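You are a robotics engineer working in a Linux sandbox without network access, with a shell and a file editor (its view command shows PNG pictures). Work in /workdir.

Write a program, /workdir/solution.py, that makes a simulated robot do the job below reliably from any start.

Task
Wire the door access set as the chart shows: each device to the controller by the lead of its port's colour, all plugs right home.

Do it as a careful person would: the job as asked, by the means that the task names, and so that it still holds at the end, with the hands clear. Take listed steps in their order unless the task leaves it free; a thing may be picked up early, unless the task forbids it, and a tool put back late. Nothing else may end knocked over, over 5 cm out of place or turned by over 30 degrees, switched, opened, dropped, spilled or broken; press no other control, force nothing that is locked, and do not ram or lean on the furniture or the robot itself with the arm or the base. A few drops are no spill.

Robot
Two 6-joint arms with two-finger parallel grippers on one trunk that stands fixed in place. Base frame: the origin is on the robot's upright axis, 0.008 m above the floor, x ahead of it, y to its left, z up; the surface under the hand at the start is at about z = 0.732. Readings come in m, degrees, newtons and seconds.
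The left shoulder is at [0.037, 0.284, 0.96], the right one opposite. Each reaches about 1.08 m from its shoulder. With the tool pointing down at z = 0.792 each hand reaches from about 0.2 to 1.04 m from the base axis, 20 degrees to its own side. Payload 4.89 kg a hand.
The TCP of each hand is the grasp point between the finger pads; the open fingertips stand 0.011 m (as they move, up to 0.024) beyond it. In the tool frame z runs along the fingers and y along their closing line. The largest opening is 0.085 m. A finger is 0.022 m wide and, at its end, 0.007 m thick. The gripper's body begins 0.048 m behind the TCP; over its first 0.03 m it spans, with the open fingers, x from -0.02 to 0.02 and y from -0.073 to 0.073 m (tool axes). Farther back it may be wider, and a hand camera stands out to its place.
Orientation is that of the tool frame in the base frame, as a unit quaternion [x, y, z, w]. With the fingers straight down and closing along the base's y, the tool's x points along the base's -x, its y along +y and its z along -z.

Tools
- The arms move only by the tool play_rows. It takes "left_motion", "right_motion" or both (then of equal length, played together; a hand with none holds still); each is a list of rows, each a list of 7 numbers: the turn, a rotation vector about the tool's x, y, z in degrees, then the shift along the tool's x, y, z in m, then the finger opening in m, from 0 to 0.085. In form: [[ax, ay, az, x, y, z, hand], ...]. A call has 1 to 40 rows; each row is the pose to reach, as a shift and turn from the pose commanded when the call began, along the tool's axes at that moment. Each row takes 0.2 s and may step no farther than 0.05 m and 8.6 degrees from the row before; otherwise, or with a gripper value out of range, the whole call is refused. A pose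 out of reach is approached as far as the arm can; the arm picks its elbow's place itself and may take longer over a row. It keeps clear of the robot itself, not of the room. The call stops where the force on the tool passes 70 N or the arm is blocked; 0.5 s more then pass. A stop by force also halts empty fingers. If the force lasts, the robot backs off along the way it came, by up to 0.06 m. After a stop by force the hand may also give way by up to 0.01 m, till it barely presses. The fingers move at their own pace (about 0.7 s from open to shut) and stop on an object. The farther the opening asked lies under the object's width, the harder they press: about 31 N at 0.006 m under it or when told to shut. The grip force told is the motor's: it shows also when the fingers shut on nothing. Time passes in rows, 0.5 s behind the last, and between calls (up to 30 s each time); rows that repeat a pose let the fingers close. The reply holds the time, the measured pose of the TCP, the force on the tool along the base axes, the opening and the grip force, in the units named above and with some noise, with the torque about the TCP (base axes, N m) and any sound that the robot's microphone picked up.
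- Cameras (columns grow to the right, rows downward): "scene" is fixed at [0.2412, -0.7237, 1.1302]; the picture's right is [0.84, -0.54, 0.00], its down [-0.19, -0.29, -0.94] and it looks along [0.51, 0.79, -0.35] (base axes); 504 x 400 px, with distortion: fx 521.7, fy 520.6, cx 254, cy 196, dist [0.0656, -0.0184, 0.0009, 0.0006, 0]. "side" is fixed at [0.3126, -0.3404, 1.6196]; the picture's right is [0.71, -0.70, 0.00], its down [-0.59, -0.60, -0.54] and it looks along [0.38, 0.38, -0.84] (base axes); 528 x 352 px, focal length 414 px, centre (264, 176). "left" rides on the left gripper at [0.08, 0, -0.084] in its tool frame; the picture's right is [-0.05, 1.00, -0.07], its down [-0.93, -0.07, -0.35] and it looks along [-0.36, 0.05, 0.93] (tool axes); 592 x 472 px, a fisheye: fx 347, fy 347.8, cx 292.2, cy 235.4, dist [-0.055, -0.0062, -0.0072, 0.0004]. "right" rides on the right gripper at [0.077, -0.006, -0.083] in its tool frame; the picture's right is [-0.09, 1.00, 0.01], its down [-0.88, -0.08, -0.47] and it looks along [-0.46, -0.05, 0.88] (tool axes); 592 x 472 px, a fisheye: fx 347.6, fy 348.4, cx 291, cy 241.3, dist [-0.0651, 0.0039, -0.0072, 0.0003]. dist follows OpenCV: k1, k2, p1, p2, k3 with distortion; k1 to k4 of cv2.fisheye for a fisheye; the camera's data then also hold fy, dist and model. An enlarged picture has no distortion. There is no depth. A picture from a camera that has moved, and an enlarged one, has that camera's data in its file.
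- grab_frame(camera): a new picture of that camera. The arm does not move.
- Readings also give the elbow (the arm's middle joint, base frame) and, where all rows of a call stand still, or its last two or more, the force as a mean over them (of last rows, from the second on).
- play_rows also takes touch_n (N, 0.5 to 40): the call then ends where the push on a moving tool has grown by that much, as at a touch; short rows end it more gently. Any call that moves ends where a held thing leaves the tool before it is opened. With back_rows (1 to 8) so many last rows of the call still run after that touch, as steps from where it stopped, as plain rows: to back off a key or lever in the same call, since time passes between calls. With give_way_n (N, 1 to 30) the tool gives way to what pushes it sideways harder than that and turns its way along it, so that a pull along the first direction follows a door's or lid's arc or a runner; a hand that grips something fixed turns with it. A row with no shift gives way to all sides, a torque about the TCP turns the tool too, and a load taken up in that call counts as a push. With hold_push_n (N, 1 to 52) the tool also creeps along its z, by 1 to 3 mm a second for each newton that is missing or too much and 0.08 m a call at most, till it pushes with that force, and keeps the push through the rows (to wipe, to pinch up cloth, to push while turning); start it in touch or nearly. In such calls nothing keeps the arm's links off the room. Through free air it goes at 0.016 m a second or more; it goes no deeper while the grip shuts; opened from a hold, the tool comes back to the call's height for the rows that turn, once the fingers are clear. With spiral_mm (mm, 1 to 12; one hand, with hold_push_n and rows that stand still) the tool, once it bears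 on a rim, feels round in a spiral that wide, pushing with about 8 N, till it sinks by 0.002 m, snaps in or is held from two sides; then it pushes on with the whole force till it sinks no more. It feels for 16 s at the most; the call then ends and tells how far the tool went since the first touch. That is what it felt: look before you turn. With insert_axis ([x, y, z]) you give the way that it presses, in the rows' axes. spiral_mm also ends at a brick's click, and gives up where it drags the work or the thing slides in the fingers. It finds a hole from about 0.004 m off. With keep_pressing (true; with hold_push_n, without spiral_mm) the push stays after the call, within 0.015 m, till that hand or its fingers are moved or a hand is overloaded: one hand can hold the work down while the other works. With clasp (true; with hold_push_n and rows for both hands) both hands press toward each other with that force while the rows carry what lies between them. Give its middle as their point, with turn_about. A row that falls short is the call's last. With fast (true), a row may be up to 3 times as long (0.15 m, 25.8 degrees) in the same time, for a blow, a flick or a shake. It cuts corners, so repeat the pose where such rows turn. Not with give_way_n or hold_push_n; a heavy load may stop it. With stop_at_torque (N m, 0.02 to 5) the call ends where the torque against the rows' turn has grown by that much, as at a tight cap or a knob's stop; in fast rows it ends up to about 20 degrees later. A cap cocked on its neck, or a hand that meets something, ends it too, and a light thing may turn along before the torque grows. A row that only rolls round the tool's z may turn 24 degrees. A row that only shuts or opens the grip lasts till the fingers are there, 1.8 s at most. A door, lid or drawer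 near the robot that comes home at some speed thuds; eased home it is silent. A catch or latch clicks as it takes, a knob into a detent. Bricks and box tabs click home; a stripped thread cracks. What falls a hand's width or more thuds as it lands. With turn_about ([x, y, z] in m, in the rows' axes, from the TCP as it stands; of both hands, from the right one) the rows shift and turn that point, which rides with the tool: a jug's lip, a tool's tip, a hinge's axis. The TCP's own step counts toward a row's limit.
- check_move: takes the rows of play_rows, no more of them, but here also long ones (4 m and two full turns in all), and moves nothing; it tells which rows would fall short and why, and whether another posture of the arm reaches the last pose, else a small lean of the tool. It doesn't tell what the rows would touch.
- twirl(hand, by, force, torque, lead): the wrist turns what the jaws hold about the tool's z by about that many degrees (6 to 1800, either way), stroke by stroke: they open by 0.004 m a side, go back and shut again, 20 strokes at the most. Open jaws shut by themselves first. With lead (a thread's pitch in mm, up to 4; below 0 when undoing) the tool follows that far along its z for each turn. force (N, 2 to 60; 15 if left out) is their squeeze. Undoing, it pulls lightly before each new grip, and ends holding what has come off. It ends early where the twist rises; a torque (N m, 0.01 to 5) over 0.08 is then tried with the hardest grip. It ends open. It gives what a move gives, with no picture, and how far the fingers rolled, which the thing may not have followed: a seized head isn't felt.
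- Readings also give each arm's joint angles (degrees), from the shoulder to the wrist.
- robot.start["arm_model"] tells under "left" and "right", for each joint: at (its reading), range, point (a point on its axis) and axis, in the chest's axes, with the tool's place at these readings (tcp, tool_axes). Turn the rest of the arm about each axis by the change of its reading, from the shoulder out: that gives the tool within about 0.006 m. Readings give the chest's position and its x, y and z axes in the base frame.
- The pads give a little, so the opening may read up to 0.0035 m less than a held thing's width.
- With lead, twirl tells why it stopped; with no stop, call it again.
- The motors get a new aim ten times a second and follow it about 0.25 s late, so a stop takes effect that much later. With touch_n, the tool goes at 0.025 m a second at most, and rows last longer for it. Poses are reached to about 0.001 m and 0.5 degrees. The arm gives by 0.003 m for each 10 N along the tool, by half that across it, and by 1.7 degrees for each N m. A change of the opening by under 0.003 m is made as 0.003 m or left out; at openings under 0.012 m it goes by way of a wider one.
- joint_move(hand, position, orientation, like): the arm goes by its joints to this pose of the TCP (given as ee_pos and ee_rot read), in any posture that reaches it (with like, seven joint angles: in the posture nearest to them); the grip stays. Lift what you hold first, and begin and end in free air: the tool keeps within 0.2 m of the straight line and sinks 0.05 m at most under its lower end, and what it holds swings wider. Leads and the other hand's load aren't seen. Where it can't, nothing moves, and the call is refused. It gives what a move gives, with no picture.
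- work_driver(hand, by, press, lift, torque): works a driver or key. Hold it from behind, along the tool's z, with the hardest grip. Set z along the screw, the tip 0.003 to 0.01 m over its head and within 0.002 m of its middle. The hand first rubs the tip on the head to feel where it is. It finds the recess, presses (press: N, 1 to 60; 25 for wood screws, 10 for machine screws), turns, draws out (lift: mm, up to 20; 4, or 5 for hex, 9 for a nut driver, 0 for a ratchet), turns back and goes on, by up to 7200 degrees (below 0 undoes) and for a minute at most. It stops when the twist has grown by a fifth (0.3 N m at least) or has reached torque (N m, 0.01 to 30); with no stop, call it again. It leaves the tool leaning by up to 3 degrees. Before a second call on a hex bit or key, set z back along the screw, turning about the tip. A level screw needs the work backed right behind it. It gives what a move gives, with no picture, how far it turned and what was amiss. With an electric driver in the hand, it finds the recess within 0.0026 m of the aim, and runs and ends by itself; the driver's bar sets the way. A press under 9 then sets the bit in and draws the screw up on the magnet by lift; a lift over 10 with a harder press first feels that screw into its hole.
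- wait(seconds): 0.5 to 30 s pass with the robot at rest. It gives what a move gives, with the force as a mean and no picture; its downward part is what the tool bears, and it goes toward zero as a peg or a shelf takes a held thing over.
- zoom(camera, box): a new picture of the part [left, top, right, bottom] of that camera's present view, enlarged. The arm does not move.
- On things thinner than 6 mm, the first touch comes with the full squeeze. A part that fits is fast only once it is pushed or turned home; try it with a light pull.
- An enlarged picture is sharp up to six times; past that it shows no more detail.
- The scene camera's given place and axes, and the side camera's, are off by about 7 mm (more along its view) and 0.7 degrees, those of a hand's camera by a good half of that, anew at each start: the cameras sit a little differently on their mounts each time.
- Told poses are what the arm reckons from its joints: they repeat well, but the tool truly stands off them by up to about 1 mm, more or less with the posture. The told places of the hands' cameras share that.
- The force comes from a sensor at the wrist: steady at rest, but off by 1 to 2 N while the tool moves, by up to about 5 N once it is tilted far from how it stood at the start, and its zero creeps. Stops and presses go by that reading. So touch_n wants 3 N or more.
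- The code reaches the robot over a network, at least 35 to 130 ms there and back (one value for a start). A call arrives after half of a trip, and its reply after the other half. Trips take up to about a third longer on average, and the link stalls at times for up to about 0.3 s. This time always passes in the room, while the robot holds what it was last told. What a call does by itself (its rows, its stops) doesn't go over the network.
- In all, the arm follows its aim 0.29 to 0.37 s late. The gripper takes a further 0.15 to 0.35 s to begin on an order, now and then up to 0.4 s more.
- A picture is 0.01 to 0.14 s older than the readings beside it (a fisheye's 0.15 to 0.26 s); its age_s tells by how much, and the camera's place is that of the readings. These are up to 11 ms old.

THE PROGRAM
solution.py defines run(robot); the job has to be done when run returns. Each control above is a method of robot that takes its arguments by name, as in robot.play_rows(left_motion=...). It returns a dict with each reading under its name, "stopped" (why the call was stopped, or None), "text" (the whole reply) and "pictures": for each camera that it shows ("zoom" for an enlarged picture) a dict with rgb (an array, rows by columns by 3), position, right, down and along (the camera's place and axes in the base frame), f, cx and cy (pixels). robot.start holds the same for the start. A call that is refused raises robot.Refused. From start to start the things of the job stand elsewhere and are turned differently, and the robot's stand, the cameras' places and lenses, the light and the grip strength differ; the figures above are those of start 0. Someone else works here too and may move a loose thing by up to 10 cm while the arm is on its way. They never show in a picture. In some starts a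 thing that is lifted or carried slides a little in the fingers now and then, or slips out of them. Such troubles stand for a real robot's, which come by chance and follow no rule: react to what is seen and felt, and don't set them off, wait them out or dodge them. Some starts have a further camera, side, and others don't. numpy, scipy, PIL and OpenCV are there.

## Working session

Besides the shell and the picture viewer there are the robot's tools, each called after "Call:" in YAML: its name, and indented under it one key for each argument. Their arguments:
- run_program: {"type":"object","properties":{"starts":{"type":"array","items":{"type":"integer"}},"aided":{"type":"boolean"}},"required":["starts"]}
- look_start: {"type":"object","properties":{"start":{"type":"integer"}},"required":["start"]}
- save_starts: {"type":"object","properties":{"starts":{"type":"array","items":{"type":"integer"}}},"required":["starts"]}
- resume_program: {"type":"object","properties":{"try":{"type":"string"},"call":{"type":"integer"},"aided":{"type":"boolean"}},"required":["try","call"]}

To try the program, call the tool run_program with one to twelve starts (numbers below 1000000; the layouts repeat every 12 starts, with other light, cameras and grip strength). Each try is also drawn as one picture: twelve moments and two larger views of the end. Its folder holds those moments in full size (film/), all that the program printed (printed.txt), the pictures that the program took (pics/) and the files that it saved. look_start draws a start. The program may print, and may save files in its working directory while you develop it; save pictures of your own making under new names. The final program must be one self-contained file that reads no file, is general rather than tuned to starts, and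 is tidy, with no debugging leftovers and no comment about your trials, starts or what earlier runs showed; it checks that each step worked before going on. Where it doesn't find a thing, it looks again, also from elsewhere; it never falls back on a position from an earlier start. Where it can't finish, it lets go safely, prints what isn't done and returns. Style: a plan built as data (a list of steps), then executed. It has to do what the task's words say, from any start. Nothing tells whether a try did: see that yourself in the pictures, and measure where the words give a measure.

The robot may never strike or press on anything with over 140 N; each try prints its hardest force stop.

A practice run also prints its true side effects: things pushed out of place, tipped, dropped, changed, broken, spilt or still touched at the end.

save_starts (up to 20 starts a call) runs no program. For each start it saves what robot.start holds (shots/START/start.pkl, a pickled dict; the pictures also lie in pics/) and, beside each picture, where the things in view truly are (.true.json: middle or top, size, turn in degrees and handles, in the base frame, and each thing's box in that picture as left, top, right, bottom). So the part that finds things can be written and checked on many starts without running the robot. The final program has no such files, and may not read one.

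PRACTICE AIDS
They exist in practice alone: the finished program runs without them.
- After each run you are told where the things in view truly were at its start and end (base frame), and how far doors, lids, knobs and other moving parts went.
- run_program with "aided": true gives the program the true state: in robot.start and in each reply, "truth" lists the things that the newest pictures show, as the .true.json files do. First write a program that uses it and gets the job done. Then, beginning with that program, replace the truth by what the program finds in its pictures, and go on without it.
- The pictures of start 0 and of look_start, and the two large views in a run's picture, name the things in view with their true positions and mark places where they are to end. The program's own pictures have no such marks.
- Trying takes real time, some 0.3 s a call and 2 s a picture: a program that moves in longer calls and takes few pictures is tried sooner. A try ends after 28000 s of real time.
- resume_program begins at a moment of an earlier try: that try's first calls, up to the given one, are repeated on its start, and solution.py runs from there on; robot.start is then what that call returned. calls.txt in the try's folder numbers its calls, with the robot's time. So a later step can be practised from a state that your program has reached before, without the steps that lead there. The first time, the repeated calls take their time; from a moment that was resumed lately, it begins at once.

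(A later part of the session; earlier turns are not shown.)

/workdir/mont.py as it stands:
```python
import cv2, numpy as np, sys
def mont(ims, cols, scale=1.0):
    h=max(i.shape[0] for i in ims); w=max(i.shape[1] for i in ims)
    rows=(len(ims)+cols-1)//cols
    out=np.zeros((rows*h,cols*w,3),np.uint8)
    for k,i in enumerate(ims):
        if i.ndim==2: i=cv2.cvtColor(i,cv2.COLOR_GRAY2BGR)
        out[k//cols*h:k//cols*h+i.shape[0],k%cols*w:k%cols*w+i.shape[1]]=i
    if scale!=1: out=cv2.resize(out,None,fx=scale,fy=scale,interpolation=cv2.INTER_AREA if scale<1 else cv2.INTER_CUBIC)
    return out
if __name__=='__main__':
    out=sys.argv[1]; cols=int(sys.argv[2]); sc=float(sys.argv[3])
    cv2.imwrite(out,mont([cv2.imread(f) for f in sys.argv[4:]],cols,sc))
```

View /workdir/v/a.png

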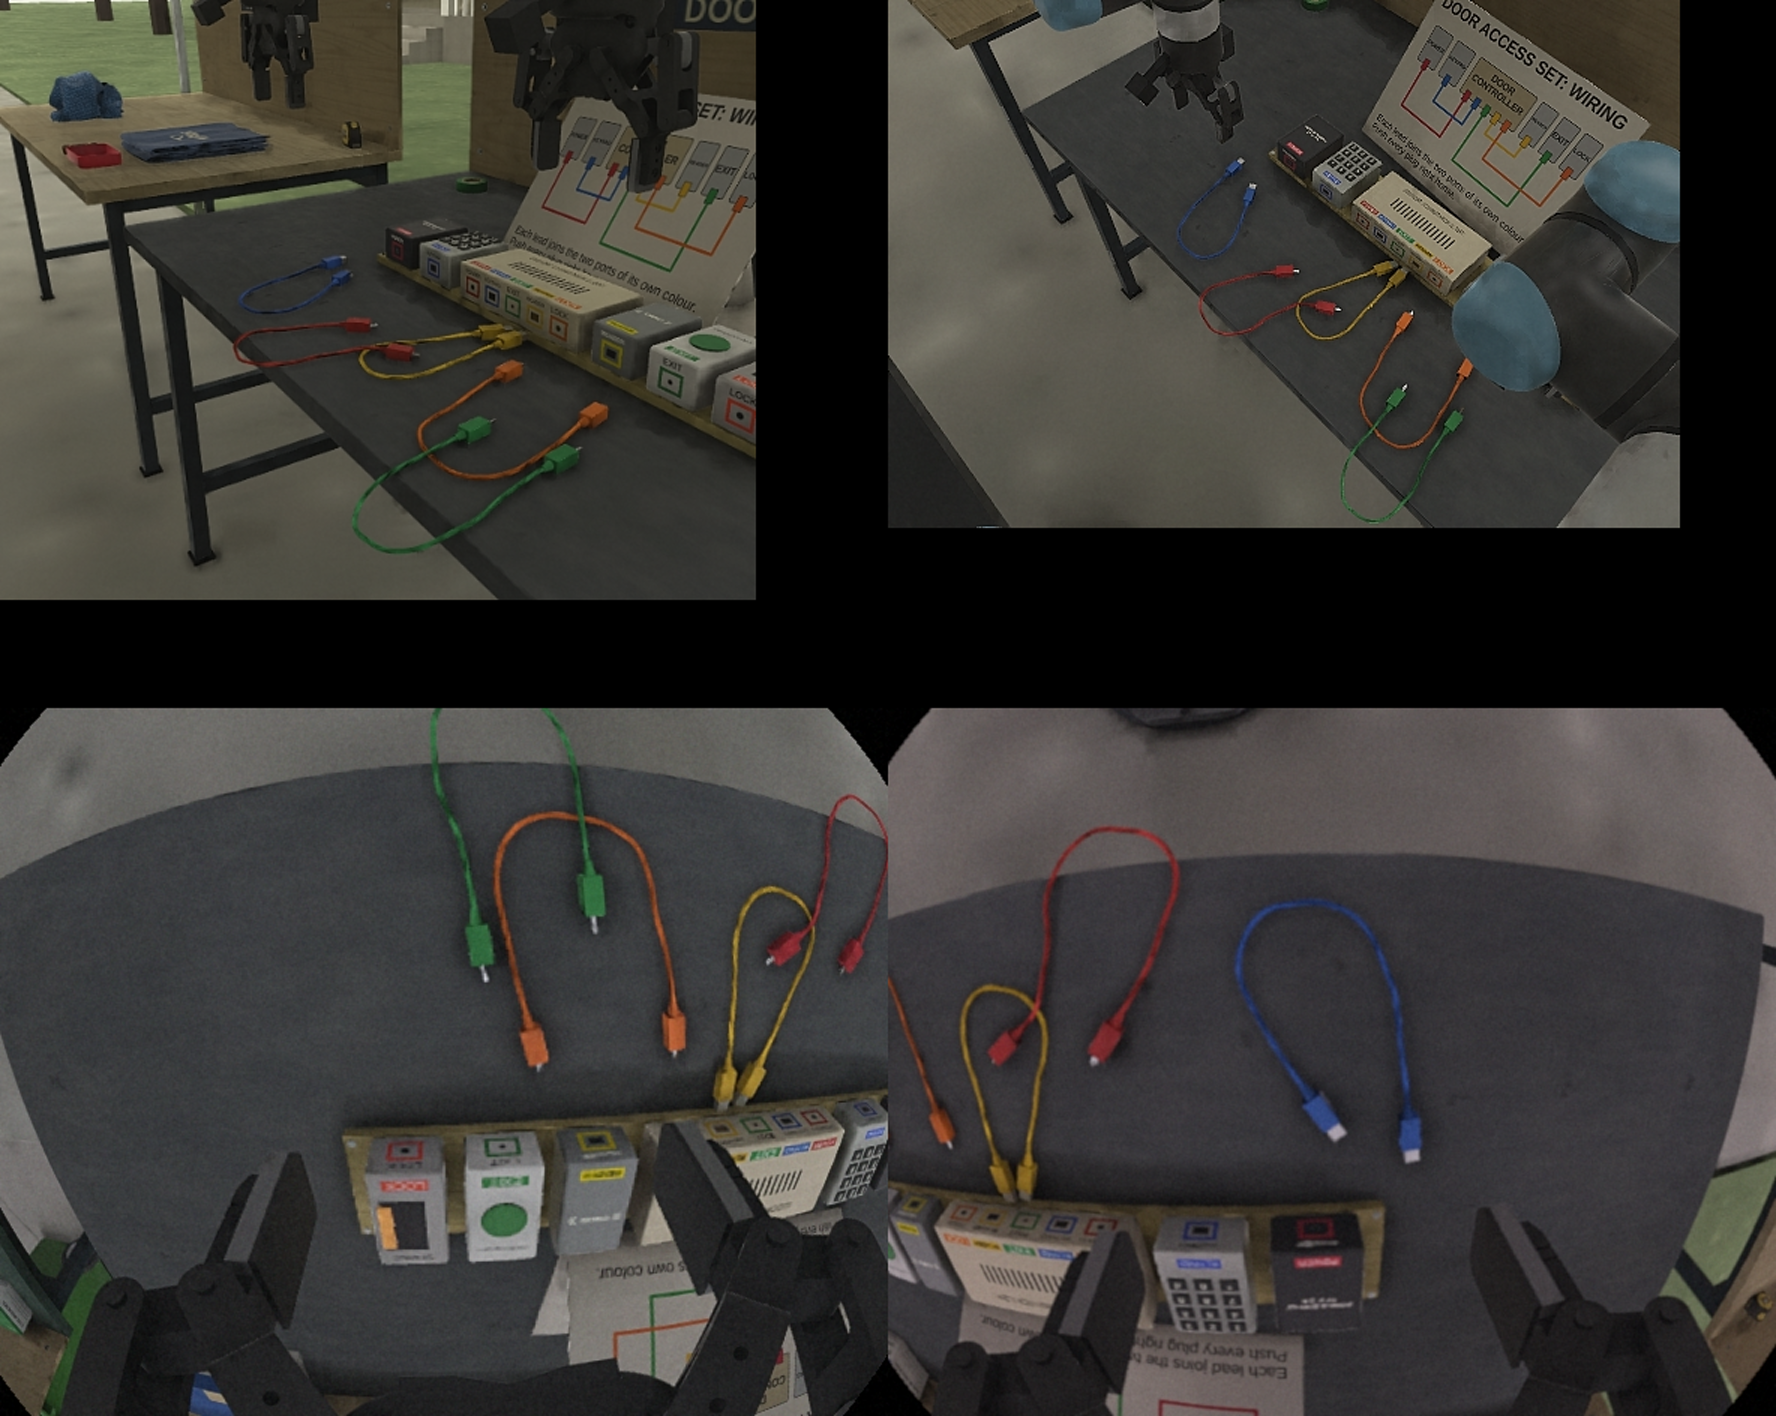

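View /workdir/v/b.png

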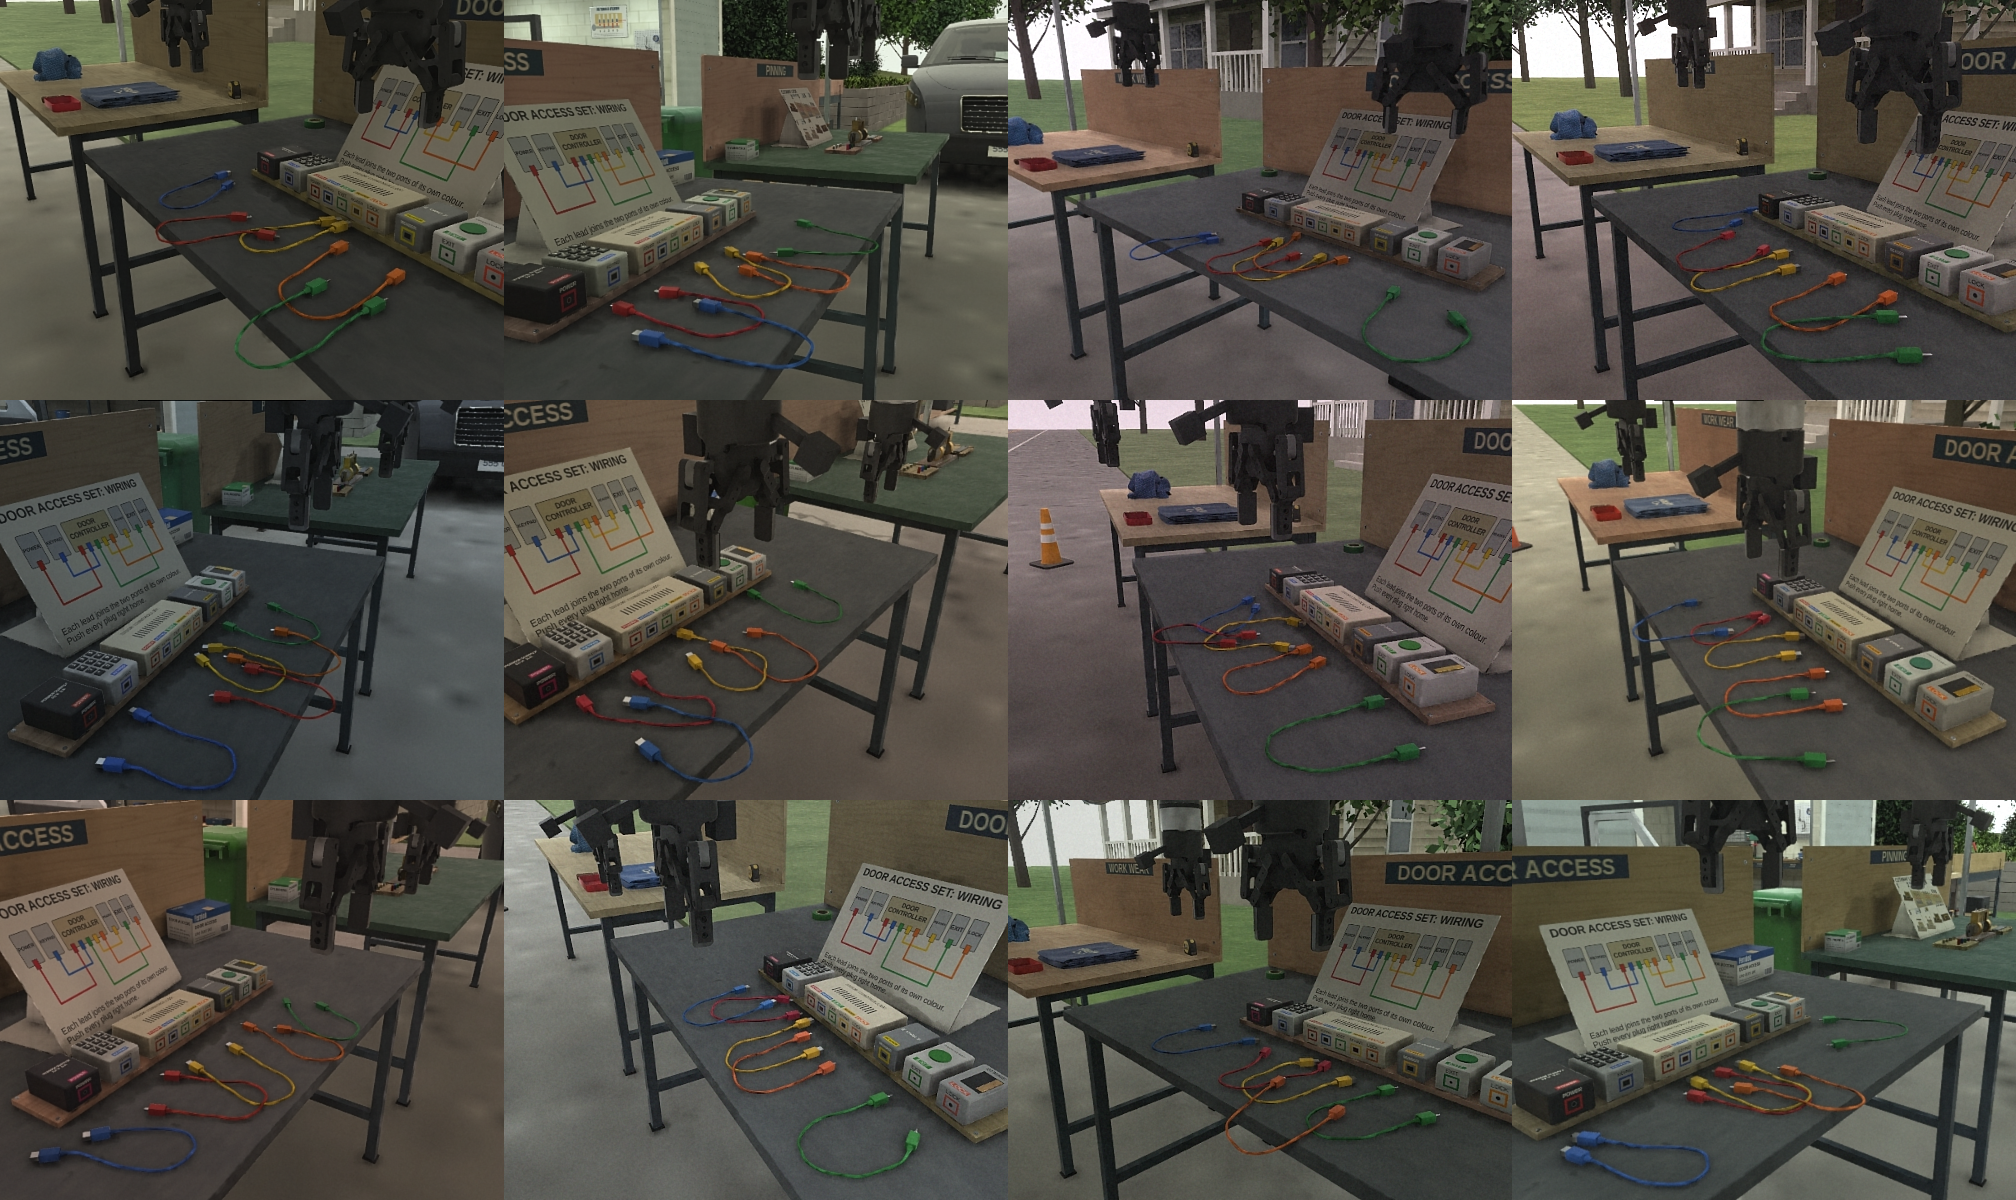

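View /workdir/v/c.png

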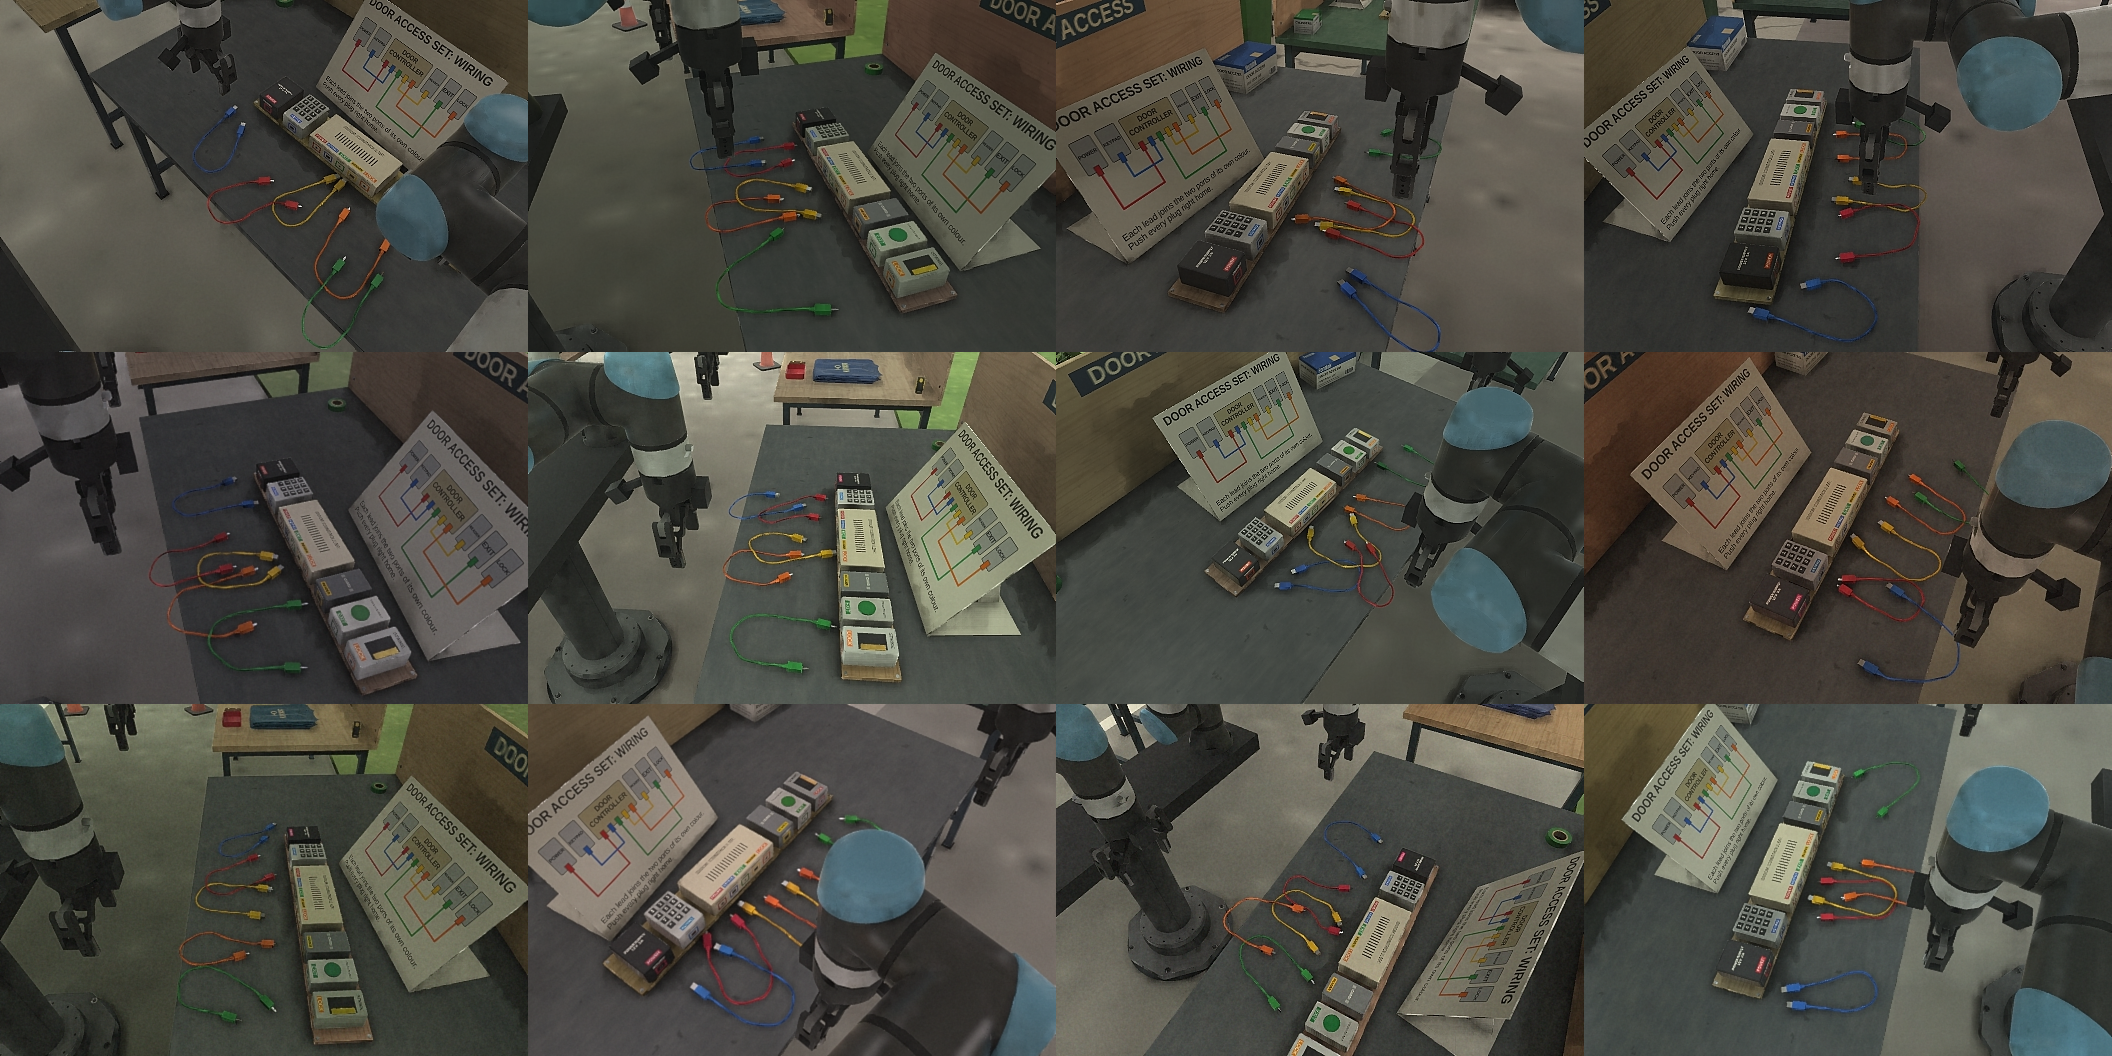

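```bash
cd /workdir; python3 mont.py v/b.png 4 0.85 shots/{0..11}/pics/000_left.png
python3 mont.py v/c.png 4 0.85 shots/{0..11}/pics/000_right.png
python3 - <<'E'
import json,glob,pickle
for s in range(12):
    T={}
    for f in glob.glob(f'shots/{s}/pics/*.true.json'):
        for t in json.load(open(f))['things']:
            T[(t['name'],tuple(t.get('centre',[])))]=t
    st=pickle.load(open(f'shots/{s}/start.pkl','rb'))
    print('start',s,st['left_ee_pos'],st['left_ee_rot'],st['right_ee_pos'],st['right_ee_rot'],st['chest position'], list(st['pictures']))
    for k in sorted(T):
        t=T[k]
        if 'lead' in k[0]: continue
        print('   ',{a:b for a,b in t.items() if a!='box'})
E
```

```text
start 0 [0.6796, 0.1793, 1.006] [0.0, 1.0, 0.002, 0.0] [0.6829, -0.329, 1.0052] [0.0, 1.0, 0.0, 0.0] [-0.0001, 0.0001, 0.9598] ['scene', 'right', 'left', 'side']
    {'name': 'blue plug', 'centre': [0.77, 0.198, 0.739], 'size': [0.016, 0.014, 0.052], 'yaw': -59.0, 'tilt': 90, 'foot_top_z': [0.732, 0.746]}
    {'name': 'blue plug', 'centre': [0.794, 0.266, 0.739], 'size': [0.016, 0.014, 0.052], 'yaw': -85.0, 'tilt': 90, 'foot_top_z': [0.732, 0.746]}
    {'name': 'green plug', 'centre': [0.663, -0.233, 0.739], 'size': [0.016, 0.014, 0.053], 'yaw': -85.0, 'tilt': 89, 'foot_top_z': [0.732, 0.747]}
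    {'name': 'green plug', 'centre': [0.695, -0.313, 0.739], 'size': [0.016, 0.014, 0.053], 'yaw': -85.0, 'tilt': 90, 'foot_top_z': [0.732, 0.746]}
    {'name': 'orange plug', 'centre': [0.768, -0.161, 0.739], 'size': [0.016, 0.014, 0.049], 'yaw': -82.0, 'tilt': 90, 'foot_top_z': [0.732, 0.746]}
    {'name': 'orange plug', 'centre': [0.772, -0.277, 0.739], 'size': [0.016, 0.014, 0.049], 'yaw': -78.0, 'tilt': 90, 'foot_top_z': [0.732, 0.746]}
    {'name': 'red plug', 'centre': [0.698, -0.055, 0.739], 'size': [0.016, 0.014, 0.049], 'yaw': -147.0, 'tilt': 90, 'foot_top_z': [0.732, 0.746]}
    {'name': 'red plug', 'centre': [0.701, 0.04, 0.739], 'size': [0.016, 0.014, 0.049], 'yaw': -130.0, 'tilt': 90, 'foot_top_z': [0.732, 0.746]}
    {'name': 'yellow plug', 'centre': [0.822, -0.072, 0.739], 'size': [0.016, 0.014, 0.052], 'yaw': -114.0, 'tilt': 90, 'foot_top_z': [0.732, 0.746]}
    {'name': 'yellow plug', 'centre': [0.824, -0.101, 0.739], 'size': [0.016, 0.014, 0.052], 'yaw': -89.0, 'tilt': 90, 'foot_top_z': [0.732, 0.746]}
start 1 [0.546, 0.1287, 1.0743] [-0.001, 1.0, 0.0, 0.0] [0.6305, -0.2938, 1.1069] [0.0, 1.0, 0.0, 0.001] [-0.0001, -0.0, 0.96] ['scene', 'right', 'left', 'side']
    {'name': 'blue plug', 'centre': [0.717, 0.1, 0.755], 'size': [0.015, 0.014, 0.051], 'yaw': -93.0, 'tilt': 88, 'foot_top_z': [0.748, 0.763]}
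    {'name': 'blue plug', 'centre': [0.73, 0.212, 0.755], 'size': [0.015, 0.014, 0.051], 'yaw': -85.0, 'tilt': 90, 'foot_top_z': [0.748, 0.762]}
    {'name': 'green plug', 'centre': [0.721, -0.163, 0.755], 'size': [0.015, 0.014, 0.052], 'yaw': -57.0, 'tilt': 90, 'foot_top_z': [0.748, 0.762]}
    {'name': 'green plug', 'centre': [0.767, -0.366, 0.755], 'size': [0.015, 0.014, 0.052], 'yaw': -105.0, 'tilt': 90, 'foot_top_z': [0.748, 0.762]}
    {'name': 'orange plug', 'centre': [0.734, -0.049, 0.755], 'size': [0.015, 0.014, 0.048], 'yaw': -106.0, 'tilt': 90, 'foot_top_z': [0.748, 0.762]}
    {'name': 'orange plug', 'centre': [0.758, -0.116, 0.755], 'size': [0.015, 0.014, 0.048], 'yaw': -90.0, 'tilt': 90, 'foot_top_z': [0.748, 0.762]}
    {'name': 'red plug', 'centre': [0.794, 0.085, 0.755], 'size': [0.015, 0.014, 0.048], 'yaw': -72.0, 'tilt': 90, 'foot_top_z': [0.748, 0.762]}
    {'name': 'red plug', 'centre': [0.817, 0.16, 0.755], 'size': [0.015, 0.014, 0.048], 'yaw': -96.0, 'tilt': 90, 'foot_top_z': [0.748, 0.762]}
    {'name': 'yellow plug', 'centre': [0.806, -0.121, 0.755], 'size': [0.015, 0.014, 0.051], 'yaw': -122.0, 'tilt': 90, 'foot_top_z': [0.748, 0.762]}
    {'name': 'yellow plug', 'centre': [0.809, -0.024, 0.755], 'size': [0.015, 0.014, 0.051], 'yaw': -124.0, 'tilt': 90, 'foot_top_z': [0.748, 0.762]}
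start 2 [0.6207, 0.2471, 1.095] [0.0, 1.0, 0.0, 0.0] [0.6771, -0.3849, 1.0395] [0.0, 1.0, 0.0, 0.0] [-0.0, -0.0001, 0.96] ['scene', 'right', 'left', 'side']
    {'name': 'blue plug', 'centre': [0.696, 0.108, 0.74], 'size': [0.015, 0.013, 0.051], 'yaw': -113.0, 'tilt': 90, 'foot_top_z': [0.733, 0.747]}
    {'name': 'blue plug', 'centre': [0.706, 0.145, 0.74], 'size': [0.015, 0.013, 0.051], 'yaw': -126.0, 'tilt': 90, 'foot_top_z': [0.733, 0.747]}
    {'name': 'green plug', 'centre': [0.743, -0.436, 0.74], 'size': [0.015, 0.013, 0.052], 'yaw': -38.0, 'tilt': 90, 'foot_top_z': [0.733, 0.747]}
    {'name': 'green plug', 'centre': [0.754, -0.324, 0.74], 'size': [0.015, 0.013, 0.052], 'yaw': -82.0, 'tilt': 90, 'foot_top_z': [0.733, 0.747]}
    {'name': 'orange plug', 'centre': [0.806, -0.176, 0.74], 'size': [0.015, 0.013, 0.048], 'yaw': -111.0, 'tilt': 90, 'foot_top_z': [0.733, 0.747]}
    {'name': 'orange plug', 'centre': [0.85, -0.016, 0.74], 'size': [0.015, 0.013, 0.048], 'yaw': -69.0, 'tilt': 90, 'foot_top_z': [0.733, 0.747]}
    {'name': 'red plug', 'centre': [0.753, -0.092, 0.74], 'size': [0.015, 0.013, 0.048], 'yaw': -104.0, 'tilt': 90, 'foot_top_z': [0.733, 0.747]}
    {'name': 'red plug', 'centre': [0.773, 0.01, 0.74], 'size': [0.015, 0.013, 0.048], 'yaw': -97.0, 'tilt': 90, 'foot_top_z': [0.733, 0.747]}
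    {'name': 'yellow plug', 'centre': [0.786, -0.138, 0.74], 'size': [0.015, 0.013, 0.051], 'yaw': -91.0, 'tilt': 90, 'foot_top_z': [0.733, 0.747]}
    {'name': 'yellow plug', 'centre': [0.793, -0.009, 0.74], 'size': [0.015, 0.013, 0.051], 'yaw': -78.0, 'tilt': 90, 'foot_top_z': [0.733, 0.747]}
start 3 [0.6786, 0.3771, 1.0563] [0.0, 1.0, 0.0, -0.001] [0.6924, -0.204, 1.009] [0.0, 1.0, 0.0, 0.0] [0.0, 0.0, 0.9599] ['scene', 'right', 'left', 'side']
    {'name': 'blue plug', 'centre': [0.783, 0.404, 0.745], 'size': [0.015, 0.013, 0.051], 'yaw': -64.0, 'tilt': 90, 'foot_top_z': [0.738, 0.752]}
    {'name': 'blue plug', 'centre': [0.864, 0.483, 0.745], 'size': [0.015, 0.013, 0.051], 'yaw': -96.0, 'tilt': 90, 'foot_top_z': [0.738, 0.752]}
    {'name': 'green plug', 'centre': [0.728, -0.21, 0.745], 'size': [0.015, 0.013, 0.052], 'yaw': -116.0, 'tilt': 90, 'foot_top_z': [0.738, 0.752]}
    {'name': 'green plug', 'centre': [0.772, -0.121, 0.745], 'size': [0.015, 0.013, 0.052], 'yaw': -118.0, 'tilt': 88, 'foot_top_z': [0.738, 0.753]}
    {'name': 'orange plug', 'centre': [0.79, 0.026, 0.745], 'size': [0.015, 0.013, 0.048], 'yaw': -77.0, 'tilt': 90, 'foot_top_z': [0.738, 0.752]}
    {'name': 'orange plug', 'centre': [0.813, -0.071, 0.745], 'size': [0.015, 0.013, 0.048], 'yaw': -77.0, 'tilt': 90, 'foot_top_z': [0.738, 0.752]}
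    {'name': 'red plug', 'centre': [0.727, 0.329, 0.745], 'size': [0.015, 0.013, 0.048], 'yaw': -72.0, 'tilt': 90, 'foot_top_z': [0.738, 0.752]}
    {'name': 'red plug', 'centre': [0.749, 0.21, 0.745], 'size': [0.015, 0.013, 0.048], 'yaw': -56.0, 'tilt': 90, 'foot_top_z': [0.738, 0.752]}
    {'name': 'yellow plug', 'centre': [0.739, 0.101, 0.745], 'size': [0.015, 0.013, 0.051], 'yaw': -91.0, 'tilt': 90, 'foot_top_z': [0.738, 0.752]}
    {'name': 'yellow plug', 'centre': [0.768, 0.173, 0.745], 'size': [0.015, 0.013, 0.051], 'yaw': -86.0, 'tilt': 90, 'foot_top_z': [0.738, 0.752]}
start 4 [0.565, 0.1926, 1.1098] [0.0, 1.0, 0.0, 0.0] [0.5338, -0.1696, 1.0999] [0.0, 1.0, 0.0, 0.0] [0.0001, -0.0001, 0.9602] ['scene', 'right', 'left', 'side']
    {'name': 'blue plug', 'centre': [0.805, 0.315, 0.741], 'size': [0.016, 0.014, 0.052], 'yaw': -76.0, 'tilt': 90, 'foot_top_z': [0.734, 0.748]}
    {'name': 'blue plug', 'centre': [0.832, 0.205, 0.741], 'size': [0.016, 0.014, 0.052], 'yaw': -98.0, 'tilt': 90, 'foot_top_z': [0.734, 0.748]}
    {'name': 'green plug', 'centre': [0.78, -0.267, 0.741], 'size': [0.016, 0.014, 0.053], 'yaw': -108.0, 'tilt': 90, 'foot_top_z': [0.734, 0.748]}
    {'name': 'green plug', 'centre': [0.835, -0.135, 0.741], 'size': [0.016, 0.014, 0.053], 'yaw': -102.0, 'tilt': 90, 'foot_top_z': [0.734, 0.748]}
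    {'name': 'orange plug', 'centre': [0.719, -0.157, 0.741], 'size': [0.016, 0.014, 0.049], 'yaw': -84.0, 'tilt': 90, 'foot_top_z': [0.734, 0.748]}
    {'name': 'orange plug', 'centre': [0.765, -0.017, 0.741], 'size': [0.016, 0.014, 0.049], 'yaw': -85.0, 'tilt': 90, 'foot_top_z': [0.734, 0.748]}
    {'name': 'red plug', 'centre': [0.719, 0.005, 0.742], 'size': [0.016, 0.014, 0.049], 'yaw': -88.0, 'tilt': 87, 'foot_top_z': [0.734, 0.75]}
    {'name': 'red plug', 'centre': [0.732, 0.106, 0.741], 'size': [0.016, 0.014, 0.049], 'yaw': -75.0, 'tilt': 90, 'foot_top_z': [0.734, 0.748]}
    {'name': 'yellow plug', 'centre': [0.821, -0.038, 0.741], 'size': [0.016, 0.014, 0.052], 'yaw': -65.0, 'tilt': 90, 'foot_top_z': [0.734, 0.748]}
    {'name': 'yellow plug', 'centre': [0.821, 0.014, 0.741], 'size': [0.016, 0.014, 0.052], 'yaw': -120.0, 'tilt': 90, 'foot_top_z': [0.734, 0.748]}
start 5 [0.543, 0.1394, 1.0917] [0.0, 1.0, 0.0, 0.0] [0.5911, -0.3556, 1.0221] [0.0, 1.0, 0.0, 0.0] [0.0, -0.0, 0.9599] ['scene', 'right', 'left', 'side']
    {'name': 'blue plug', 'centre': [0.68, 0.166, 0.745], 'size': [0.016, 0.014, 0.053], 'yaw': -95.0, 'tilt': 90, 'foot_top_z': [0.738, 0.752]}
    {'name': 'blue plug', 'centre': [0.769, 0.103, 0.745], 'size': [0.016, 0.014, 0.053], 'yaw': -63.0, 'tilt': 90, 'foot_top_z': [0.738, 0.752]}
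    {'name': 'green plug', 'centre': [0.777, -0.418, 0.745], 'size': [0.016, 0.014, 0.054], 'yaw': -95.0, 'tilt': 90, 'foot_top_z': [0.739, 0.752]}
    {'name': 'green plug', 'centre': [0.838, -0.314, 0.745], 'size': [0.016, 0.014, 0.054], 'yaw': -103.0, 'tilt': 90, 'foot_top_z': [0.739, 0.752]}
    {'name': 'orange plug', 'centre': [0.74, -0.181, 0.745], 'size': [0.016, 0.014, 0.049], 'yaw': -58.0, 'tilt': 90, 'foot_top_z': [0.738, 0.752]}
    {'name': 'orange plug', 'centre': [0.766, -0.1, 0.745], 'size': [0.016, 0.014, 0.049], 'yaw': -84.0, 'tilt': 90, 'foot_top_z': [0.738, 0.752]}
    {'name': 'red plug', 'centre': [0.815, 0.058, 0.745], 'size': [0.016, 0.014, 0.049], 'yaw': -102.0, 'tilt': 90, 'foot_top_z': [0.739, 0.752]}
    {'name': 'red plug', 'centre': [0.836, 0.156, 0.745], 'size': [0.016, 0.014, 0.049], 'yaw': -102.0, 'tilt': 90, 'foot_top_z': [0.738, 0.752]}
    {'name': 'yellow plug', 'centre': [0.771, -0.036, 0.745], 'size': [0.016, 0.014, 0.053], 'yaw': -111.0, 'tilt': 90, 'foot_top_z': [0.739, 0.752]}
    {'name': 'yellow plug', 'centre': [0.849, -0.093, 0.745], 'size': [0.016, 0.014, 0.053], 'yaw': -78.0, 'tilt': 90, 'foot_top_z': [0.739, 0.752]}
start 6 [0.5306, 0.1796, 1.0756] [0.0, 1.0, -0.001, 0.0] [0.6134, -0.32, 1.0366] [0.0, 1.0, 0.0, 0.0] [-0.0, 0.0001, 0.9601] ['scene', 'right', 'left', 'side']
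    {'name': 'blue plug', 'centre': [0.808, 0.162, 0.749], 'size': [0.015, 0.013, 0.05], 'yaw': -34.0, 'tilt': 90, 'foot_top_z': [0.742, 0.755]}
    {'name': 'blue plug', 'centre': [0.815, 0.222, 0.749], 'size': [0.015, 0.013, 0.05], 'yaw': -56.0, 'tilt': 90, 'foot_top_z': [0.742, 0.755]}
    {'name': 'green plug', 'centre': [0.768, -0.409, 0.749], 'size': [0.015, 0.013, 0.051], 'yaw': -97.0, 'tilt': 90, 'foot_top_z': [0.742, 0.755]}
    {'name': 'green plug', 'centre': [0.804, -0.289, 0.749], 'size': [0.015, 0.013, 0.051], 'yaw': -94.0, 'tilt': 90, 'foot_top_z': [0.742, 0.755]}
    {'name': 'orange plug', 'centre': [0.794, -0.137, 0.749], 'size': [0.015, 0.013, 0.046], 'yaw': -69.0, 'tilt': 90, 'foot_top_z': [0.742, 0.755]}
    {'name': 'orange plug', 'centre': [0.799, -0.079, 0.749], 'size': [0.015, 0.013, 0.046], 'yaw': -83.0, 'tilt': 90, 'foot_top_z': [0.742, 0.755]}
    {'name': 'red plug', 'centre': [0.685, 0.005, 0.749], 'size': [0.015, 0.013, 0.046], 'yaw': -122.0, 'tilt': 89, 'foot_top_z': [0.742, 0.756]}
    {'name': 'red plug', 'centre': [0.735, 0.027, 0.75], 'size': [0.015, 0.013, 0.046], 'yaw': -100.0, 'tilt': 87, 'foot_top_z': [0.742, 0.757]}
    {'name': 'yellow plug', 'centre': [0.77, -0.052, 0.749], 'size': [0.015, 0.013, 0.05], 'yaw': -135.0, 'tilt': 90, 'foot_top_z': [0.742, 0.755]}
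    {'name': 'yellow plug', 'centre': [0.849, 0.051, 0.749], 'size': [0.015, 0.013, 0.05], 'yaw': -153.0, 'tilt': 90, 'foot_top_z': [0.742, 0.755]}
start 7 [0.5939, 0.2513, 1.0759] [0.0, 1.0, 0.0, 0.0] [0.6412, -0.2528, 1.035] [0.0, 1.0, 0.0, 0.0] [-0.0001, -0.0002, 0.96] ['scene', 'right', 'left', 'side']
    {'name': 'blue plug', 'centre': [0.71, 0.291, 0.752], 'size': [0.016, 0.014, 0.052], 'yaw': -97.0, 'tilt': 90, 'foot_top_z': [0.745, 0.759]}
    {'name': 'blue plug', 'centre': [0.716, 0.11, 0.753], 'size': [0.016, 0.014, 0.052], 'yaw': -104.0, 'tilt': 89, 'foot_top_z': [0.745, 0.76]}
    {'name': 'green plug', 'centre': [0.685, -0.314, 0.752], 'size': [0.016, 0.014, 0.053], 'yaw': -122.0, 'tilt': 90, 'foot_top_z': [0.745, 0.759]}
    {'name': 'green plug', 'centre': [0.748, -0.166, 0.752], 'size': [0.016, 0.014, 0.053], 'yaw': -111.0, 'tilt': 90, 'foot_top_z': [0.745, 0.759]}
    {'name': 'orange plug', 'centre': [0.779, -0.218, 0.752], 'size': [0.016, 0.014, 0.049], 'yaw': -108.0, 'tilt': 90, 'foot_top_z': [0.745, 0.759]}
    {'name': 'orange plug', 'centre': [0.809, -0.123, 0.752], 'size': [0.016, 0.014, 0.049], 'yaw': -108.0, 'tilt': 90, 'foot_top_z': [0.745, 0.759]}
    {'name': 'red plug', 'centre': [0.821, 0.154, 0.752], 'size': [0.016, 0.014, 0.049], 'yaw': -101.0, 'tilt': 90, 'foot_top_z': [0.745, 0.759]}
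    {'name': 'red plug', 'centre': [0.826, 0.125, 0.752], 'size': [0.016, 0.014, 0.049], 'yaw': -64.0, 'tilt': 90, 'foot_top_z': [0.745, 0.759]}
    {'name': 'yellow plug', 'centre': [0.795, -0.043, 0.752], 'size': [0.016, 0.014, 0.052], 'yaw': -108.0, 'tilt': 90, 'foot_top_z': [0.745, 0.759]}
    {'name': 'yellow plug', 'centre': [0.844, 0.025, 0.752], 'size': [0.016, 0.014, 0.052], 'yaw': -120.0, 'tilt': 90, 'foot_top_z': [0.745, 0.759]}
start 8 [0.4893, 0.2727, 1.1017] [0.002, 1.0, 0.0, 0.002] [0.5549, -0.2571, 1.0414] [0.0, 1.0, 0.0, 0.0] [-0.0, -0.0001, 0.96] ['scene', 'right', 'left', 'side']
    {'name': 'blue plug', 'centre': [0.82, 0.343, 0.738], 'size': [0.015, 0.013, 0.05], 'yaw': -42.0, 'tilt': 90, 'foot_top_z': [0.732, 0.745]}
    {'name': 'blue plug', 'centre': [0.846, 0.413, 0.738], 'size': [0.015, 0.013, 0.05], 'yaw': -48.0, 'tilt': 90, 'foot_top_z': [0.732, 0.745]}
    {'name': 'green plug', 'centre': [0.726, -0.256, 0.738], 'size': [0.015, 0.013, 0.051], 'yaw': -110.0, 'tilt': 90, 'foot_top_z': [0.732, 0.745]}
    {'name': 'green plug', 'centre': [0.804, -0.228, 0.738], 'size': [0.015, 0.013, 0.051], 'yaw': -140.0, 'tilt': 90, 'foot_top_z': [0.732, 0.745]}
    {'name': 'orange plug', 'centre': [0.744, -0.106, 0.738], 'size': [0.015, 0.013, 0.047], 'yaw': -73.0, 'tilt': 90, 'foot_top_z': [0.732, 0.745]}
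    {'name': 'orange plug', 'centre': [0.811, -0.075, 0.738], 'size': [0.015, 0.013, 0.047], 'yaw': -95.0, 'tilt': 90, 'foot_top_z': [0.732, 0.745]}
    {'name': 'red plug', 'centre': [0.784, 0.251, 0.738], 'size': [0.015, 0.013, 0.047], 'yaw': -64.0, 'tilt': 90, 'foot_top_z': [0.732, 0.745]}
    {'name': 'red plug', 'centre': [0.829, 0.161, 0.738], 'size': [0.015, 0.013, 0.047], 'yaw': -64.0, 'tilt': 90, 'foot_top_z': [0.732, 0.745]}
    {'name': 'yellow plug', 'centre': [0.785, 0.019, 0.738], 'size': [0.015, 0.013, 0.05], 'yaw': -102.0, 'tilt': 90, 'foot_top_z': [0.732, 0.745]}
    {'name': 'yellow plug', 'centre': [0.81, 0.117, 0.739], 'size': [0.015, 0.013, 0.05], 'yaw': -102.0, 'tilt': 89, 'foot_top_z': [0.731, 0.746]}
start 9 [0.5115, 0.2296, 1.0523] [0.0, 1.0, 0.0, 0.0] [0.5233, -0.2008, 1.1125] [0.0, 1.0, 0.0, 0.0] [-0.0001, 0.0001, 0.9598] ['scene', 'right', 'left', 'side']
    {'name': 'blue plug', 'centre': [0.78, 0.273, 0.757], 'size': [0.015, 0.014, 0.051], 'yaw': -84.0, 'tilt': 90, 'foot_top_z': [0.75, 0.763]}
    {'name': 'blue plug', 'centre': [0.806, 0.178, 0.757], 'size': [0.015, 0.014, 0.051], 'yaw': -74.0, 'tilt': 90, 'foot_top_z': [0.75, 0.763]}
    {'name': 'green plug', 'centre': [0.818, -0.29, 0.757], 'size': [0.015, 0.014, 0.052], 'yaw': -55.0, 'tilt': 90, 'foot_top_z': [0.75, 0.763]}
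    {'name': 'green plug', 'centre': [0.832, -0.195, 0.757], 'size': [0.015, 0.014, 0.052], 'yaw': -89.0, 'tilt': 90, 'foot_top_z': [0.75, 0.763]}
    {'name': 'orange plug', 'centre': [0.799, -0.084, 0.757], 'size': [0.015, 0.014, 0.048], 'yaw': -79.0, 'tilt': 90, 'foot_top_z': [0.75, 0.763]}
    {'name': 'orange plug', 'centre': [0.81, 0.025, 0.757], 'size': [0.015, 0.014, 0.048], 'yaw': -85.0, 'tilt': 90, 'foot_top_z': [0.75, 0.763]}
    {'name': 'red plug', 'centre': [0.835, 0.111, 0.757], 'size': [0.015, 0.014, 0.048], 'yaw': -94.0, 'tilt': 90, 'foot_top_z': [0.75, 0.763]}
    {'name': 'red plug', 'centre': [0.852, 0.186, 0.757], 'size': [0.015, 0.014, 0.048], 'yaw': -130.0, 'tilt': 90, 'foot_top_z': [0.75, 0.763]}
    {'name': 'yellow plug', 'centre': [0.8, -0.031, 0.757], 'size': [0.015, 0.014, 0.051], 'yaw': -86.0, 'tilt': 90, 'foot_top_z': [0.75, 0.763]}
    {'name': 'yellow plug', 'centre': [0.84, 0.072, 0.757], 'size': [0.015, 0.014, 0.051], 'yaw': -83.0, 'tilt': 90, 'foot_top_z': [0.75, 0.763]}
start 10 [0.6679, 0.2803, 1.0365] [0.0, 1.0, 0.0, 0.0] [0.5277, -0.189, 1.0599] [0.0, 1.0, 0.0, 0.0] [-0.0001, -0.0001, 0.9601] ['scene', 'right', 'left', 'side']
    {'name': 'blue plug', 'centre': [0.755, 0.374, 0.743], 'size': [0.015, 0.013, 0.05], 'yaw': -110.0, 'tilt': 90, 'foot_top_z': [0.736, 0.75]}
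    {'name': 'blue plug', 'centre': [0.78, 0.233, 0.743], 'size': [0.015, 0.013, 0.05], 'yaw': -117.0, 'tilt': 90, 'foot_top_z': [0.736, 0.75]}
    {'name': 'green plug', 'centre': [0.799, -0.204, 0.743], 'size': [0.015, 0.013, 0.051], 'yaw': -106.0, 'tilt': 90, 'foot_top_z': [0.736, 0.75]}
    {'name': 'green plug', 'centre': [0.826, -0.107, 0.743], 'size': [0.015, 0.013, 0.051], 'yaw': -106.0, 'tilt': 90, 'foot_top_z': [0.736, 0.75]}
    {'name': 'orange plug', 'centre': [0.698, 0.037, 0.744], 'size': [0.015, 0.013, 0.047], 'yaw': -76.0, 'tilt': 88, 'foot_top_z': [0.736, 0.751]}
    {'name': 'orange plug', 'centre': [0.702, -0.105, 0.744], 'size': [0.015, 0.013, 0.047], 'yaw': -78.0, 'tilt': 88, 'foot_top_z': [0.736, 0.751]}
    {'name': 'red plug', 'centre': [0.768, 0.16, 0.743], 'size': [0.015, 0.013, 0.047], 'yaw': -61.0, 'tilt': 90, 'foot_top_z': [0.736, 0.75]}
    {'name': 'red plug', 'centre': [0.814, 0.032, 0.743], 'size': [0.015, 0.013, 0.047], 'yaw': -74.0, 'tilt': 90, 'foot_top_z': [0.736, 0.75]}
    {'name': 'yellow plug', 'centre': [0.795, -0.037, 0.743], 'size': [0.015, 0.013, 0.05], 'yaw': -109.0, 'tilt': 90, 'foot_top_z': [0.736, 0.75]}
    {'name': 'yellow plug', 'centre': [0.801, 0.066, 0.743], 'size': [0.015, 0.013, 0.05], 'yaw': -125.0, 'tilt': 90, 'foot_top_z': [0.736, 0.75]}
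start 11 [0.5767, 0.2075, 1.1124] [-0.001, 1.0, 0.0, 0.0] [0.5865, -0.2988, 1.0851] [0.0, 1.0, 0.0, 0.0] [-0.0, 0.0, 0.96] ['scene', 'right', 'left', 'side']
    {'name': 'blue plug', 'centre': [0.797, 0.298, 0.752], 'size': [0.016, 0.014, 0.052], 'yaw': -79.0, 'tilt': 90, 'foot_top_z': [0.745, 0.759]}
    {'name': 'blue plug', 'centre': [0.821, 0.266, 0.752], 'size': [0.016, 0.014, 0.052], 'yaw': -64.0, 'tilt': 90, 'foot_top_z': [0.745, 0.759]}
    {'name': 'green plug', 'centre': [0.74, -0.267, 0.752], 'size': [0.016, 0.014, 0.053], 'yaw': -28.0, 'tilt': 90, 'foot_top_z': [0.745, 0.759]}
    {'name': 'green plug', 'centre': [0.84, -0.389, 0.752], 'size': [0.016, 0.014, 0.053], 'yaw': -40.0, 'tilt': 90, 'foot_top_z': [0.745, 0.759]}
    {'name': 'orange plug', 'centre': [0.738, -0.093, 0.752], 'size': [0.016, 0.014, 0.049], 'yaw': -83.0, 'tilt': 90, 'foot_top_z': [0.745, 0.759]}
    {'name': 'orange plug', 'centre': [0.756, 0.012, 0.752], 'size': [0.016, 0.014, 0.049], 'yaw': -63.0, 'tilt': 90, 'foot_top_z': [0.745, 0.759]}
    {'name': 'red plug', 'centre': [0.797, 0.081, 0.752], 'size': [0.016, 0.014, 0.049], 'yaw': -74.0, 'tilt': 90, 'foot_top_z': [0.745, 0.759]}
    {'name': 'red plug', 'centre': [0.825, -0.014, 0.752], 'size': [0.016, 0.014, 0.049], 'yaw': -73.0, 'tilt': 90, 'foot_top_z': [0.745, 0.759]}
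    {'name': 'yellow plug', 'centre': [0.814, -0.063, 0.752], 'size': [0.016, 0.014, 0.052], 'yaw': -89.0, 'tilt': 90, 'foot_top_z': [0.745, 0.759]}
    {'name': 'yellow plug', 'centre': [0.832, 0.042, 0.752], 'size': [0.016, 0.014, 0.052], 'yaw': -91.0, 'tilt': 90, 'foot_top_z': [0.745, 0.759]}
```

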